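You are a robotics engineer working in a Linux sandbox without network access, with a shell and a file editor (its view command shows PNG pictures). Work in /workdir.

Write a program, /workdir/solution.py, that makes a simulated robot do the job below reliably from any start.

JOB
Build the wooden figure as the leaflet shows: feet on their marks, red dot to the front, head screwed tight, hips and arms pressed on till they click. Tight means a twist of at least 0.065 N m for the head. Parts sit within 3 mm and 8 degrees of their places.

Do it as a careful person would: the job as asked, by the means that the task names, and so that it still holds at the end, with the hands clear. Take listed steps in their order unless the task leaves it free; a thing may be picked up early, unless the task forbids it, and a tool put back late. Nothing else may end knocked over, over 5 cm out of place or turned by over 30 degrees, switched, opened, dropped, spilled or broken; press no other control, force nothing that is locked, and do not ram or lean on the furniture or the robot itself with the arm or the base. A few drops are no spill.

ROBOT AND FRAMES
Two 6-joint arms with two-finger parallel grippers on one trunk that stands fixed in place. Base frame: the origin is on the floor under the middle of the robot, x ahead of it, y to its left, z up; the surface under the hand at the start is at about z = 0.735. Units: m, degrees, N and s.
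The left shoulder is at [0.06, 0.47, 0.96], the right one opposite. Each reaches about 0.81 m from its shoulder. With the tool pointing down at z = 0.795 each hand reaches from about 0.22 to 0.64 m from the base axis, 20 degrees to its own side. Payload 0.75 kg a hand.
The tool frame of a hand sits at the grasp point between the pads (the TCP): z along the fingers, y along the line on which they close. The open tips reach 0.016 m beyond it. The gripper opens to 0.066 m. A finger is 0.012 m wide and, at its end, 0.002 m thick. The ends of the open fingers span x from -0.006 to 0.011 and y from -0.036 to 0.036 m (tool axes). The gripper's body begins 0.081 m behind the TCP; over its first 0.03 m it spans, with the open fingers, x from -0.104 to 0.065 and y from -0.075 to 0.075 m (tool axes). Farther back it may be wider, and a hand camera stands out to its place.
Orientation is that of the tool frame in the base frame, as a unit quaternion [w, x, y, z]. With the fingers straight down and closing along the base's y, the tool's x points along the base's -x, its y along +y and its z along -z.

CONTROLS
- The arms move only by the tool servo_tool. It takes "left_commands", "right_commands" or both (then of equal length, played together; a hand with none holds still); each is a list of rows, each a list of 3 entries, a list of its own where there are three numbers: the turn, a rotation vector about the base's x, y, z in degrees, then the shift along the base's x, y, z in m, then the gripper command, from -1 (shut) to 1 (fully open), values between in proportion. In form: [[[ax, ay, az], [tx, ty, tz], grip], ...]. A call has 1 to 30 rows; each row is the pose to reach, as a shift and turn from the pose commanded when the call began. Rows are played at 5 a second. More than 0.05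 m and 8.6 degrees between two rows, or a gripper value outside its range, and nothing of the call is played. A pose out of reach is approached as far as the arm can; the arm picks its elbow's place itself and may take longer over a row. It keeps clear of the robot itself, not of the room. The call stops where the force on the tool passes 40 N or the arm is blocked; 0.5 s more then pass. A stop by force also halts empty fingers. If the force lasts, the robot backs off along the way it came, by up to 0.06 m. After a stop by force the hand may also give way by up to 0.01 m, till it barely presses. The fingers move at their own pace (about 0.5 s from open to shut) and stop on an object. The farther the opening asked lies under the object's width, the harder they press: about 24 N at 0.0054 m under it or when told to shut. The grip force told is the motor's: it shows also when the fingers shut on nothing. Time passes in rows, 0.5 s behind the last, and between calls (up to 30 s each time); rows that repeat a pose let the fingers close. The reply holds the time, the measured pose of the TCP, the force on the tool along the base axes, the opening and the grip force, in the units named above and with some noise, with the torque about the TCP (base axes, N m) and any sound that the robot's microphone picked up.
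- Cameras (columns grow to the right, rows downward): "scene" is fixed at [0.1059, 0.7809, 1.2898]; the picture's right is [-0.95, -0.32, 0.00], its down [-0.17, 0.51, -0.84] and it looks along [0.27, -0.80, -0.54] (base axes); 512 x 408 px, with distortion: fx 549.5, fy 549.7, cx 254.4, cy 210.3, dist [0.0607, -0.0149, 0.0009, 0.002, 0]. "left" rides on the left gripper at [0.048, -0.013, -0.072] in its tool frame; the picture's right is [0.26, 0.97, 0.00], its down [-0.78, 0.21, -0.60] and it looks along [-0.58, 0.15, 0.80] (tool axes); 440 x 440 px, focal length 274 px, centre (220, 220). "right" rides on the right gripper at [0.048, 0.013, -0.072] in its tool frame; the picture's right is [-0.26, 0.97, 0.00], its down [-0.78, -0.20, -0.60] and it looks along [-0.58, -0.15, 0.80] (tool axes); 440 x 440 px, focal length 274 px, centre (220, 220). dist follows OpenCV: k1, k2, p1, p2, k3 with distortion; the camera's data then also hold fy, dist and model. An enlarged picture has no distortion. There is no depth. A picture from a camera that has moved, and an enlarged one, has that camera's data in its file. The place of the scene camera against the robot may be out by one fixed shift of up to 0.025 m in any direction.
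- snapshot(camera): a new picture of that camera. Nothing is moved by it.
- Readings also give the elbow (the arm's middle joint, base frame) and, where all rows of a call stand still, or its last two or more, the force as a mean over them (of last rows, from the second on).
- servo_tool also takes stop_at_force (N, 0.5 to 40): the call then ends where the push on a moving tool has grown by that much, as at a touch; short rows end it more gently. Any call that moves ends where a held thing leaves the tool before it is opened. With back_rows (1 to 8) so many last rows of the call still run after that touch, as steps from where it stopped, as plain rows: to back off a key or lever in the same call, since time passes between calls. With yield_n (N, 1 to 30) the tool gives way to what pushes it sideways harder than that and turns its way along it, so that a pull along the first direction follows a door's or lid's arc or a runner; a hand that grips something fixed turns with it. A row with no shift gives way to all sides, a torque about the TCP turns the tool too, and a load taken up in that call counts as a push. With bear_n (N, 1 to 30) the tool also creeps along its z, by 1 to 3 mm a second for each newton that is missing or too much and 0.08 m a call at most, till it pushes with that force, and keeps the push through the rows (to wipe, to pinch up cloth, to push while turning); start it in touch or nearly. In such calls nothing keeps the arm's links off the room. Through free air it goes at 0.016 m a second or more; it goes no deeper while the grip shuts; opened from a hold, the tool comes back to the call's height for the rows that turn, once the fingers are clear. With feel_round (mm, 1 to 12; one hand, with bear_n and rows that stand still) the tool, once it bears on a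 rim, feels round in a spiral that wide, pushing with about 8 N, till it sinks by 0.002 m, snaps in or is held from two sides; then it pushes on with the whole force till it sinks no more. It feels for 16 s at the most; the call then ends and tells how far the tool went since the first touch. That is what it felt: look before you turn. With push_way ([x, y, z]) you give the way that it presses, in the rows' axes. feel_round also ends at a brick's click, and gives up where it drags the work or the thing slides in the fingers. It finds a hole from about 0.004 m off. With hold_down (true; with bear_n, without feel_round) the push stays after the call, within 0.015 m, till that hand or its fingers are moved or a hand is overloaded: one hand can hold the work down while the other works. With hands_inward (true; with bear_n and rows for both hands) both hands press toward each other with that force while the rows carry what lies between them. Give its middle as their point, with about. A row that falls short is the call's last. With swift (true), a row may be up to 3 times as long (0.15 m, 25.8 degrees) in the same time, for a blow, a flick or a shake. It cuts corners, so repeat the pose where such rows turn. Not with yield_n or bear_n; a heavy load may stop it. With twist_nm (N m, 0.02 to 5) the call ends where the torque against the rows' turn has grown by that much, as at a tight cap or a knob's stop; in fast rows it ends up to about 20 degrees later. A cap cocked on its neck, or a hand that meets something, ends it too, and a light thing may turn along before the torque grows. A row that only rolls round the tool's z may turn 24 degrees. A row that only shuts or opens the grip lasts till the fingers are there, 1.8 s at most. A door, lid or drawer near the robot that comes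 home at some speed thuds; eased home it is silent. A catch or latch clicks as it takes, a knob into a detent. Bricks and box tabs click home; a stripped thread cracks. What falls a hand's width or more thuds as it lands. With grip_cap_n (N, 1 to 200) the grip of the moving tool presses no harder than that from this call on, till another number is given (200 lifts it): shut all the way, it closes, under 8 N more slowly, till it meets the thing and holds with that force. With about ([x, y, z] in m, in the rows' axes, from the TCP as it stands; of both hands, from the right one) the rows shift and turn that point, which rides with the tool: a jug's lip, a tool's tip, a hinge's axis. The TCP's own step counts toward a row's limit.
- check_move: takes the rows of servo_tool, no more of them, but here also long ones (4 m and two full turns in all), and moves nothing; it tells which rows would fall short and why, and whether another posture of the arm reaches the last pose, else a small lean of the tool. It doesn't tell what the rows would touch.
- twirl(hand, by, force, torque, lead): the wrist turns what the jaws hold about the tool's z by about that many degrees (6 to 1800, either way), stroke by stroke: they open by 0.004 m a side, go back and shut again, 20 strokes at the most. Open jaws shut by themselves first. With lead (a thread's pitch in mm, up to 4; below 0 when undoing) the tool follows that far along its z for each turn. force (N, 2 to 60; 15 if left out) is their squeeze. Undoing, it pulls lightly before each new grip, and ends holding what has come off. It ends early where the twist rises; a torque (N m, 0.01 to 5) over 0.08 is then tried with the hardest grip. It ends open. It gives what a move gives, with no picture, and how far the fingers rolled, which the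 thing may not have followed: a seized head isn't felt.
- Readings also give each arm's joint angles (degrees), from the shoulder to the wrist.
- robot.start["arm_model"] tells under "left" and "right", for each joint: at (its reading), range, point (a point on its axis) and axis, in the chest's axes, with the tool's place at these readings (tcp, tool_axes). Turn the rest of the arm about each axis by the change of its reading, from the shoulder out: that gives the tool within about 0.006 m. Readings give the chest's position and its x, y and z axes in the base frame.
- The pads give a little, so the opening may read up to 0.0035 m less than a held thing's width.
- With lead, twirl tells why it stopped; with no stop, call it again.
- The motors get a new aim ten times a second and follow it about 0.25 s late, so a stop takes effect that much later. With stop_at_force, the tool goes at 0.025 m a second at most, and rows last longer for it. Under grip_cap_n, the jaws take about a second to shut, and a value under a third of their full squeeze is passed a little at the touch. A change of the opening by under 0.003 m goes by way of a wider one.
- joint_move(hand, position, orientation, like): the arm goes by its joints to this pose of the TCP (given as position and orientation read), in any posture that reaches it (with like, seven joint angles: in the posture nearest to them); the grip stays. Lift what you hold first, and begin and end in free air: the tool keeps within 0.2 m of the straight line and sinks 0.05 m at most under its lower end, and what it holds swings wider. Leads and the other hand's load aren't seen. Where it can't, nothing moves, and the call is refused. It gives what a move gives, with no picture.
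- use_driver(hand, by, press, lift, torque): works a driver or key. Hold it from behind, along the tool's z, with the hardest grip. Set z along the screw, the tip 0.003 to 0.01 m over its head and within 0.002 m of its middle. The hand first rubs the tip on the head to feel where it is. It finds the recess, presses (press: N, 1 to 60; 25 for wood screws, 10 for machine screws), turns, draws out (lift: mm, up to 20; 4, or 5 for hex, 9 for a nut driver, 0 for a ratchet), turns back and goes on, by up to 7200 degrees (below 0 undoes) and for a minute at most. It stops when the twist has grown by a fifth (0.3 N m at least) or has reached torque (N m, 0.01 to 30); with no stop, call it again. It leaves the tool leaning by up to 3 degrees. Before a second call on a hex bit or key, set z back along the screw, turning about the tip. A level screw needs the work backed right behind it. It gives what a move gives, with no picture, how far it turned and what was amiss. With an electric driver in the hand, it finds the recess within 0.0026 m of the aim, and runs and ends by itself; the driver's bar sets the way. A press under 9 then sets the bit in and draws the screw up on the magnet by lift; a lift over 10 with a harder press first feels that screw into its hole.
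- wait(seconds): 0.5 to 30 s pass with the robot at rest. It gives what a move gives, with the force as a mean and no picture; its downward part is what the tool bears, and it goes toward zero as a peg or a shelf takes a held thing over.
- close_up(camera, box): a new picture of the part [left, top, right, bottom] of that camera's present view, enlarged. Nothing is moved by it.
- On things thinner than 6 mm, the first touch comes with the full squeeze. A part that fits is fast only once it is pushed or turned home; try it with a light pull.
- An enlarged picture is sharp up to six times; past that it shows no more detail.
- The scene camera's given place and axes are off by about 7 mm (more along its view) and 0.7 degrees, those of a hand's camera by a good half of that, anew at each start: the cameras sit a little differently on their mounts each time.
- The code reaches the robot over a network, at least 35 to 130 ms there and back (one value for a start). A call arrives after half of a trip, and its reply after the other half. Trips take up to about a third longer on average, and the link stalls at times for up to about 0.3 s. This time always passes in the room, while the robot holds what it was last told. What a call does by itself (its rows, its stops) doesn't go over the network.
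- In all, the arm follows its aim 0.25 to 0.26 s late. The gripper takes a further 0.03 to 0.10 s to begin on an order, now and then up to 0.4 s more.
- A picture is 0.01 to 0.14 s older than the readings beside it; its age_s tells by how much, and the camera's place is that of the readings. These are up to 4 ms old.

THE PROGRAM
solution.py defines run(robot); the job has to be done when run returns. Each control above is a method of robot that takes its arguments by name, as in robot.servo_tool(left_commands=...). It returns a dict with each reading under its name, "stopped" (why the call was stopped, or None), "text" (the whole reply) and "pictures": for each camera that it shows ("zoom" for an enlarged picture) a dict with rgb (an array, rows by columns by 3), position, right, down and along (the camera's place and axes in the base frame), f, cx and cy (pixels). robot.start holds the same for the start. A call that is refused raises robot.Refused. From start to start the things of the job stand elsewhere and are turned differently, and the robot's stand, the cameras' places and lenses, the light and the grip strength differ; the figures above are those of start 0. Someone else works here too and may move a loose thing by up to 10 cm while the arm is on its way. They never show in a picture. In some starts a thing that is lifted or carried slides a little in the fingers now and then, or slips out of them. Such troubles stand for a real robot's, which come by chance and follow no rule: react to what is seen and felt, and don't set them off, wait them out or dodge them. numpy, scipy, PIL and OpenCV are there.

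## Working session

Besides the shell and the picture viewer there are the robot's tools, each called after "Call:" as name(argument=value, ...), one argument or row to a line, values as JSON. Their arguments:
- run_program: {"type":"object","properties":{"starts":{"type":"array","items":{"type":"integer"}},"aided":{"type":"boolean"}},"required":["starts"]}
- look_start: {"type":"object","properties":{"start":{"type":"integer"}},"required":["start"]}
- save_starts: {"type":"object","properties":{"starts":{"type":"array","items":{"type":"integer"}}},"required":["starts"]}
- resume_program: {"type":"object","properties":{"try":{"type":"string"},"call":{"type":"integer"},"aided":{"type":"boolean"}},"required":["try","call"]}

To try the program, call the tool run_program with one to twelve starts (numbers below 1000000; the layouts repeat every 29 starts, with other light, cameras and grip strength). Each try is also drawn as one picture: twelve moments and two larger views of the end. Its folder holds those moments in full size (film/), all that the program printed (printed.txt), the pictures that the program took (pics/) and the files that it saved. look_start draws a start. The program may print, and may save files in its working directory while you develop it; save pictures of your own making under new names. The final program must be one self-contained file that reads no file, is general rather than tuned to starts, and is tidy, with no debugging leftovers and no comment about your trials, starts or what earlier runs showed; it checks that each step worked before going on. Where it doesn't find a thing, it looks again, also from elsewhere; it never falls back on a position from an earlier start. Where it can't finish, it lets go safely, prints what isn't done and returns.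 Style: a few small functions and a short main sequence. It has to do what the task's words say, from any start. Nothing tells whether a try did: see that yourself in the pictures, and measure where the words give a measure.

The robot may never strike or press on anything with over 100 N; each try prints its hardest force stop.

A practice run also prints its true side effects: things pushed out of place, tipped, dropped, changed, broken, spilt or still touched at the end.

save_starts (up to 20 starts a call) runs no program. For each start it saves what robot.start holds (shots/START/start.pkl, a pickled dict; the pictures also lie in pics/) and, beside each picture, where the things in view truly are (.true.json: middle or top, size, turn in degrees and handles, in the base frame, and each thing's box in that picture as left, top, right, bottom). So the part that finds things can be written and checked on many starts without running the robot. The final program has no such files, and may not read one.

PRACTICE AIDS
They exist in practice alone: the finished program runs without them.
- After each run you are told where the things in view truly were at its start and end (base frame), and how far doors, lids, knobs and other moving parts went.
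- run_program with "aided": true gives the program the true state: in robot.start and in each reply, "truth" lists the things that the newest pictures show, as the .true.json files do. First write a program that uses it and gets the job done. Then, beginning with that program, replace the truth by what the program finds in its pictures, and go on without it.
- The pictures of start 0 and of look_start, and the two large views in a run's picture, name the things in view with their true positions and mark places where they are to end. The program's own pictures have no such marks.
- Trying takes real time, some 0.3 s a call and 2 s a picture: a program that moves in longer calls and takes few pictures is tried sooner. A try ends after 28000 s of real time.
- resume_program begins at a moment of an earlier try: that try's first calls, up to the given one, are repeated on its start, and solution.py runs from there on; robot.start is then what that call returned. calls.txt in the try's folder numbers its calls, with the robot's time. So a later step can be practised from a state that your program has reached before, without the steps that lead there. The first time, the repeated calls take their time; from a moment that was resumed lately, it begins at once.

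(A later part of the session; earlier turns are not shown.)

```bash
cd /workdir; cat src/h_plan.py
```

```text
# ---------------------------------------------------------------- choosing grasps and viewpoints

ALL_ROUND = np.arange(0, 360, 15)

# Where the fingers meet a part (mm), the frame in which they point down at no lean, their azimuths in it, the width
# between them, how far their tips reach past that place, and a penalty; from 1 on, the grip only serves on the table.
Grip = namedtuple("Grip", "place frame azimuths width depths penalty")


def limb_grips(*rows):
    """Grips across the limbs of a flat arm, from the rows (x, z, slope of the limb, width, penalty)."""
    return [Grip((x, 0, z), spin(1, rad(slope)) @ spin(0, rad(roll)), (0, 180), width, (4, 2.5), penalty)
            for x, z, slope, width, penalty in rows for roll in (80, 90, 100)]


def girth_grip(z, width, depths, penalty=0):
    return Grip((0, 0, z), np.eye(4), ALL_ROUND, width, depths, penalty)


def end_grip(length):
    return Grip((0, 0, length / 2), spin(0, np.pi / 2), (0, 180), length, (3.5,), 1.4)


GRIPS = {
    "shin": [girth_grip(45, 17.1, (9, 5)), girth_grip(27, 14, (4,), 1), end_grip(56)],
    "thigh": [girth_grip(39, 21.3, (10, 6)), girth_grip(16, 17, (4,), 1), end_grip(56)],
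    "hips": [Grip((0, 0, 41), np.eye(4), (0, 90, 180, 270), 4.9, (8, 5), 0),
             Grip((0, 0, 9), np.eye(4), (0, 180), 30.4, (5,), 0.6), Grip((0, 0, 9), np.eye(4), (90, 270), 50, (6,), 1),
             Grip((0, 0, 72), np.eye(4), (0, 90, 180, 270), 4.9, (4,), 1)],
    "waist": [girth_grip(7.5, 24, (4.5, 2.5)), end_grip(14)],
    "chest": [Grip((0, 0, 31), np.eye(4), (0, 180), 29.2, (11,), 0), Grip((0, 0, 11), np.eye(4), (90, 270), 38.5, (5,), 0.8),
              *(Grip((0, 0, 21), spin(0, rad(face)), (0, 180), 42, (6,), 1) for face in (-90, 90))],
    "neck": [girth_grip(6.3, 14, (3.5,)), end_grip(11)],
    "head": [girth_grip(19.5, 25.7, (11, 6)), end_grip(34)],
    "hanging arm": limb_grips((16.9, -29.5, 72.3, 12, 0), (13, -17, 72.3, 13.8, 1), (22.7, -54, 81.6, 11.8, 0.7)),
    "waving arm": limb_grips((-15.5, 1.3, 4.6, 13.8, 0), (-31, 2.6, 4.6, 12.2, 0.7), (-51.2, 13.1, 53, 11.8, 1)),
    "base": [Grip((0, 0, z), np.eye(4), (90, 270), 29.6, (9,), 0) for z in (40, 70, 100)],
    "steady": [Grip((0, 0, 9), np.eye(4), (0, 180), 30.4, (12,), 0), Grip((0, 0, 9), np.eye(4), (90, 270), 50, (9,), 0.3)],
}
SPARE, APPROACH = 0.01, 0.035

# Tool poses in a part's frame, as the hand comes to it and as the shut fingers have squared it.
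Grasp = namedtuple("Grasp", "tool held width penalty")


@cache
def grasps_of(name, purpose=None):
    """The grasps at which the gripper is clear of a part."""
    found, tree = [], cKDTree(skin_of(SHAPES[name]))
    skews = [spin(axis, rad(a)) for axis in (0, 2) for a in (-20, 20)] * ((purpose or name) in ("hips", "chest"))
    for grip in GRIPS[purpose or name]:
        azimuth, lean = grid(grip.azimuths, np.arange(-180, 180, 10))
        square = shift(*np.array(grip.place) / 1000) @ grip.frame @ tool_turn(azimuth, lean)
        variants = [(square, np.eye(4), depth, grip.penalty + 0.25 * k) for k, depth in enumerate(grip.depths)]
        variants += [(square[lean % 20 == 10], skew, grip.depths[-1], 1.3) for skew in skews]
        for turns, skew, depth, penalty in variants:
            offset = shift(0 if name == "head" else -0.0033, 0, (depth - 16) / 1000)
            centres = gripper_centres(turns @ skew @ offset, grip.width / 1000 + 0.003)
            clear = (tree.query(centres, distance_upper_bound=0.047)[0] > BALLS[:, 3]).all(1)
            found += [(T @ skew @ offset, T @ offset, grip.width / 1000, penalty) for T in turns[clear]]
    return Grasp(*map(np.array, zip(*found)))


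def merit(hand, room, paths, openings, heavy=False):
    """How good each path of tool poses (n x k) is for reach and clearance; -inf where it will not do.

    The straighter the arm, the larger the force that its friction feigns, above all under a heavy load.
    """
    keys = np.c_[np.rint(paths[:, 0, :3].reshape(len(paths), -1) * 3000), np.rint(openings * 1e4)] + 0.0
    _, first, back = np.unique(keys, axis=0, return_index=True, return_inverse=True)
    q, reach = hand.solve(paths[first])
    reach, gaps, openings = reach.min(1), np.full(len(first), 0.03), openings[first]
    gaps[WRIST * -paths[first, 0, 2, 2] + paths[first, 0, 2, 3] < TABLE + 0.046] = 0
    for k, opening in itertools.product(range(q.shape[1]), np.unique(openings)):
        alive = (reach > rad(2)) & (gaps > 0.0004) & (openings == opening)
        if alive.any():
            gaps[alive] = np.minimum(gaps[alive], room.clearance(hand, q[alive, k], opening, lift=0.004))
    score = np.minimum(reach / rad(18), 1) + 1.5 * np.sqrt(np.clip(gaps / 0.008, 0, 1))
    score -= (4 if heavy else 0.2) * (1 / np.sin(np.clip(q[..., 2].min(1) - KINK, 0.2, np.pi / 2)) - 1)
    return np.where((reach > rad(2)) & (gaps > 0.0004), score, -np.inf)[back.ravel()]


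def lean_of(T):
    """The tool's lean in degrees, counted positive where the hand camera is on the lower side."""
    return deg(np.arccos(np.clip(-T[..., 2, 2], -1, 1))) * np.where(T[..., 2, 0] < 0.1, 1, -1)


Plan = namedtuple("Plan", "score hand thing grasp held width goal drop then", defaults=[None])


def pick_merit(world, hand, thing, grasps):
    tools = thing.pose @ grasps.tool
    paths = np.stack([tools, backed(tools, 0.015), backed(tools, APPROACH), raised(tools, 0.03)], 1)
    score = merit(hand, world.room(), paths, grasps.width + SPARE, thing.name == "base")
    return score - grasps.penalty - 0.4 * (lean_of(tools) / 45) ** 2


def place_merit(world, hand, thing, tools, widths, drop):
    """Merit of lowering a part by the drop to these tool poses, letting go and drawing back."""
    low = raised(tools, 0.001)
    paths = np.stack([low, backed(low, 0.02), backed(low, 0.045)] + [raised(tools, h) for h in (drop / 2, drop + 0.003, drop + 0.016)], 1)
    return merit(hand, world.room([thing]), paths, widths + 0.006, thing.name == "base")


def plans_for(world, hands, thing, goals, step=None, handed=False):
    """Ways to take a part, from its place or the other hand, to the goal poses on the table or the figure, best first."""
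    grasps, plans, screwed = grasps_of(thing.name), [], step is not None and step.name == "head"
    drop = step.slide / 1000 if step else 0.006
    for hand in hands:
        picks = -grasps.penalty if handed else pick_merit(world, hand, thing, grasps)
        usable = (picks > -np.inf) & (grasps.penalty < (1 if step else 2))
        g, k = (a.ravel() for a in np.meshgrid(np.arange(len(goals)), np.flatnonzero(usable)))
        tools = goals[g] @ grasps.held[k]
        fits = abs(lean_of(tools)) < (2 if screwed else 120)
        g, k, tools = g[fits], k[fits], tools[fits]
        if len(k):
            score = picks[k] + place_merit(world, hand, thing, tools, grasps.width[k], drop)
            score -= 0.5 * np.minimum(abs(lean_of(tools) - 28) / 45, 1.5) ** 2 + 0.1 * screwed * hand.solve(tools)[0][:, 5]
            order = np.argsort(-score)
            best = set(order[:20 if handed else 6]) | set(order[np.unique(g[order], return_index=True)[1]])
            plans += [Plan(score[n], hand, thing, *(field[k[n]] for field in grasps[:3]), goals[g[n]], drop)
                      for n in best if score[n] > -np.inf]
    return sorted(plans, key=lambda plan: -plan.score)


def least_gaps(centres, other_centres, radii):
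    return (norm(centres[..., None, :] - other_centres[..., None, :, :], axis=-1) - radii[:, None] - radii).min((-2, -1))


def meeting(world, giving, taking):
    """The giver's plan, ending at the best place in free air that suits the grasps of both hands."""
    poses = placed(np.eye(4), RANDOM.uniform((0.24, -0.15, 0.82), (0.5, 0.15, 1.1), (6000, 3)))
    poses[:, :3, :3] = Rotation.random(len(poses), RANDOM).as_matrix()
    reach = np.minimum(*(plan.hand.solve(poses @ plan.held)[1] for plan in (giving, taking)))
    poses = poses[np.argsort(poses[:, 2, 3] - np.minimum(reach, 0.3) * 3)[:80]]
    room, score, arms = world.room([giving.thing]), giving.score + taking.score - 5 * (poses[:, 2, 3] - 0.82), []
    for plan in (giving, taking):
        tools, openings = poses @ plan.held, np.full(len(poses), plan.width + SPARE)
        score += merit(plan.hand, room, np.stack([tools, backed(tools, 0.045)], 1), openings)
        centres, radii = arm_balls(plan.hand, plan.hand.solve(tools)[0], 0)
        arms.append(centres[:, radii > 0.0125])
    score[least_gaps(*arms, radii[radii > 0.0125]) < 0.02] = -np.inf
    score[room.distance(apply(poses, load_of(giving.thing, np.eye(4)))).min(1) < 0.035] = -np.inf
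    return giving._replace(score=score.max(), goal=poses[score.argmax()], then=taking)


def handover_plans(world, hands, thing, goals, step):
    """Ways for one hand to hold a part up, so that the other can take it with a grasp that serves for the step."""
    grasps, plans = grasps_of(thing.name), []
    for hand in hands:
        picks = pick_merit(world, hand, thing, grasps)
        usable = np.argsort(-picks)[:min((picks > -np.inf).sum(), 150)]
        for taking in plans_for(world, [hand.other] * (len(usable) > 0), thing, goals, step, handed=True)[:20]:
            gaps = np.minimum(*(least_gaps(gripper_centres(grasps.held[usable], grasps.width[usable] + spare),
                                           gripper_centres(taking.held, taking.width + SPARE - spare), BALLS[:, 3])
                                for spare in (0, SPARE)))
            score = np.where(gaps > 0.003, picks[usable] + np.minimum(gaps, 0.015) / 0.005, -np.inf)
            giving = Plan(score.max(), hand, thing, *(field[usable[score.argmax()]] for field in grasps[:3]), None, 0)
            plans.append(meeting(world, giving, taking) if giving.score > -np.inf else giving)
    return [plan for plan in plans if plan.score > -np.inf]


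def passable(world, plan):
    """Whether the hand has free paths to the part, and with the part to above its goal."""
    hand, thing, start = plan.hand, plan.thing, plan.thing.pose @ plan.grasp
    stops = home(hand), backed(start, APPROACH), raised(start, 0.03), raised(plan.goal @ plan.held, plan.drop + 0.016)
    q, load = hand.solve(np.array(stops))[0], load_of(thing, inv(plan.held))
    return route(hand, world.room(), q[0], q[1], plan.width + SPARE) is not None and (
        world.holds(thing.name, thing.pose) or route(hand, world.room([thing]), q[2], q[3], plan.width, load) is not None)


def best_of(world, plans):
    """The best passable plan, or after setbacks one of the better ones; None if there is none."""
    plans = sorted(plans, key=lambda plan: 0.3 * world.setbacks * RANDOM.random() - plan.score)
    return next((plan for plan in plans[:25] if passable(world, plan)), None)


def free_spots(world, without, radius, worth):
    """Places on the bare table with that much room around them, ranked by the room and by worth(places)."""
    spots, points = MAP[::2, ::2].reshape(-1, 3), world.room(without).tree.data
    edge = ndimage.distance_transform_edt(world.ground == TABLE)[::2, ::2].ravel() * CELL
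    low, tall = (cKDTree(points[points[:, 2] > TABLE + height, :2]).query(spots[:, :2])[0] for height in (-0.01, 0.12))
    spare = np.min([low, edge, spots[:, 0] - STAND[0]], 0) - radius
    score, chosen = np.minimum(spare, 0.04) + 0.5 * np.minimum(tall - radius, 0.13) + worth(spots), []
    for k in np.argsort(-np.where(spare > 0.005, score, -9))[:(spare > 0.005).sum()]:
        if len(chosen) < 14 and all(norm(spots[k] - spot) > 0.035 for spot in chosen):
            chosen.append(spots[k])
    return chosen


def reaches_to(places):
    """The level distances of places from the nearer and from the farther shoulder."""
    return np.sort([norm((places - shoulder(side))[..., :2], axis=-1) for side in SIDE], 0)


def resting_poses(world, thing):
    """Sets of poses at free spots, turned every way, in which a part stands upright or lies as it did."""
    rests = [np.eye(4)] * (not thing.name.endswith("arm")) + [placed(thing.pose, np.zeros(3))] * int(thing.pose[2, 2] < 0.45)
    sets = []
    for rest in rests:
        points = apply(rest, skin_of(thing.shape))
        middle = np.r_[(points.min(0) + points.max(0))[:2] / 2, points[:, 2].min()]
        spots = free_spots(world, [thing], norm((points - middle)[:, :2], axis=1).max(),
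                           lambda places: np.minimum(places[:, 0], 0.27) - 0.5 * np.maximum(reaches_to(places)[1], 0.56))
        sets += [(k, shift(*spot) @ spin(2, rad(ALL_ROUND[::2])) @ shift(*-middle) @ rest) for k, spot in enumerate(spots)]
    return [poses for _, poses in sorted(sets, key=lambda item: item[0])]


def standing_plans(world, hands, thing):
    """Ways to take a part and to stand it upright, or lay an arm flat, at its own place."""
    upright = shift(*thing.middle[:2], TABLE) @ spin(2, rad(ALL_ROUND[::3]))
    return plans_for(world, hands, thing, thing.pose[None] if thing.name.endswith("arm") else upright)


def relay_plans(world, hands, thing, onward):
    """Ways to put a part elsewhere on the table, scored also by the plans that onward(part) then finds."""
    found, pose = [], thing.pose
    for count, goals in enumerate(resting_poses(world, thing)):
        scores = {}
        for plan in plans_for(world, hands, thing, goals):
            key = 0 if thing.name in ROUND and goals[0, 2, 2] > 0.99 else plan.goal.tobytes()
            if key not in scores:
                thing.pose = plan.goal
                scores[key], thing.pose = max((after.score for after in onward(thing)), default=-np.inf), pose
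            found += [plan._replace(score=min(plan.score, scores[key]))] * int(scores[key] > -np.inf)
        if any(plan.score > 4 - 0.25 * count for plan in found):
            break
    return found


def handiness(places, fronts=(-1, 0)):
    """How well both hands can work on a figure that stands at these places and faces these ways; 0 at best."""
    near, far = reaches_to(places)
    askew = np.arccos(np.clip(-np.asarray(fronts)[..., 0], -1, 1))
    flaws = (near - 0.505) / 0.01, (far - 0.6) / 0.06, (0.3 - places[..., 0]) / 0.05, askew / rad(35) - 0.2
    return -sum(np.maximum(flaw, 0) for flaw in flaws)


def in_the_way(things, places):
    """For each thing, whether it would be in the way of the base at each of the places."""
    return np.array([cKDTree(thing.skin[:, :2]).query(places[..., :2])[0] < 0.071 for thing in things])


def standing_of(base, facing=True):
    """How handy the base is where it stands; low if it is not flat on the table."""
    return handiness(base.pose[:3, 3], base.pose[:2, 1] if facing else (-1, 0)) - 6 * perched(base.pose)


def base_site(world, base):
    """The handiest place for the base at which few parts are in the way; its present place if that is nearly as good."""
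    def worth(places):
        crowd = in_the_way([thing for thing in world.loose if thing is not base], places).sum(0)
        return handiness(places) - 0.5 * crowd - 2 * norm((places - base.pose[:3, 3])[..., :2], axis=-1)

    spots = free_spots(world, world.loose, 0.062, lambda places: 0.1 * worth(places))
    return spots[0] if spots and worth(spots[0]) > standing_of(base, False) + 0.6 else base.pose[:3, 3]


def base_plans(world, hands, base, site):
    """Ways to bring the base to the site and to turn it to face the robot, or at least more nearly so."""
    goals = shift(*site[:2], DISC) @ spin(2, rad(90 + np.array([0, -15, 15, -45, 45, -90, 90, -135, 135, 180])))
    gains = handiness(goals[:, :3, 3], goals[:, :2, 1]) - standing_of(base)
    return [plan._replace(score=plan.score + 1.5 * handiness(site, plan.goal[:2, 1]))
            for plan in plans_for(world, hands, base, goals[gains > 0.4])]


def observer_post(world, hand, tools, point):
    """A pose from which the other hand sees the point from the side while this hand passes these poses."""
    observer = hand.other
    azimuth, lean, roll, distance, dip = grid(ALL_ROUND, (5, 20, 35, 50), (-35, 0, 35), (0.17, 0.22, 0.29), (4, 20))
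    poses = observer.aimed(point, tool_turn(azimuth, lean, roll), distance, dip)
    q, reach = observer.solve(poses)
    sight = unit((poses @ observer.mount)[:, :3, 3] - point)
    own = unit(((tools[0] @ hand.mount)[:3, 3] - point) * [1, 1, 0])
    score = (2 * np.minimum(abs(sight @ np.cross(own, UP)), 0.9) - 2.5 * abs(sight[:, 2] - 0.2) - 3 * distance
             + 0.4 * np.minimum(reach / rad(15), 1) - abs(roll) / 300 - 0.05 * abs(q - observer.q).max(1))
    worker = hand.solve(tools)[0]
    things = [thing.skin for thing in world.figure + world.loose if thing is not hand.held]
    room = Room([world.fixed, arm_skin(hand, worker, 0.04)] + things)
    blinds = Room([arm_skin(hand, worker[0], hand.opening, 0)] + things)
    order = np.argsort(-np.where(reach > rad(4), score, -99))[:(reach > rad(4)).sum()]
    for batch in np.array_split(order, len(order) // 60 + 1):
        rays = point + sight[batch, None] * np.linspace(0.03, 0.15, 21)[:, None]
        good = (room.clearance(observer, q[batch], observer.opening) > 0.014) & (blinds.distance(rays).min(1) > 0.006)
        for k in batch[good][:3]:
            if route(observer, world.room([hand.held], observer), observer.q, q[k], observer.opening) is not None:
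                return poses[k]
    raise Trouble("there is no place to watch from")
```

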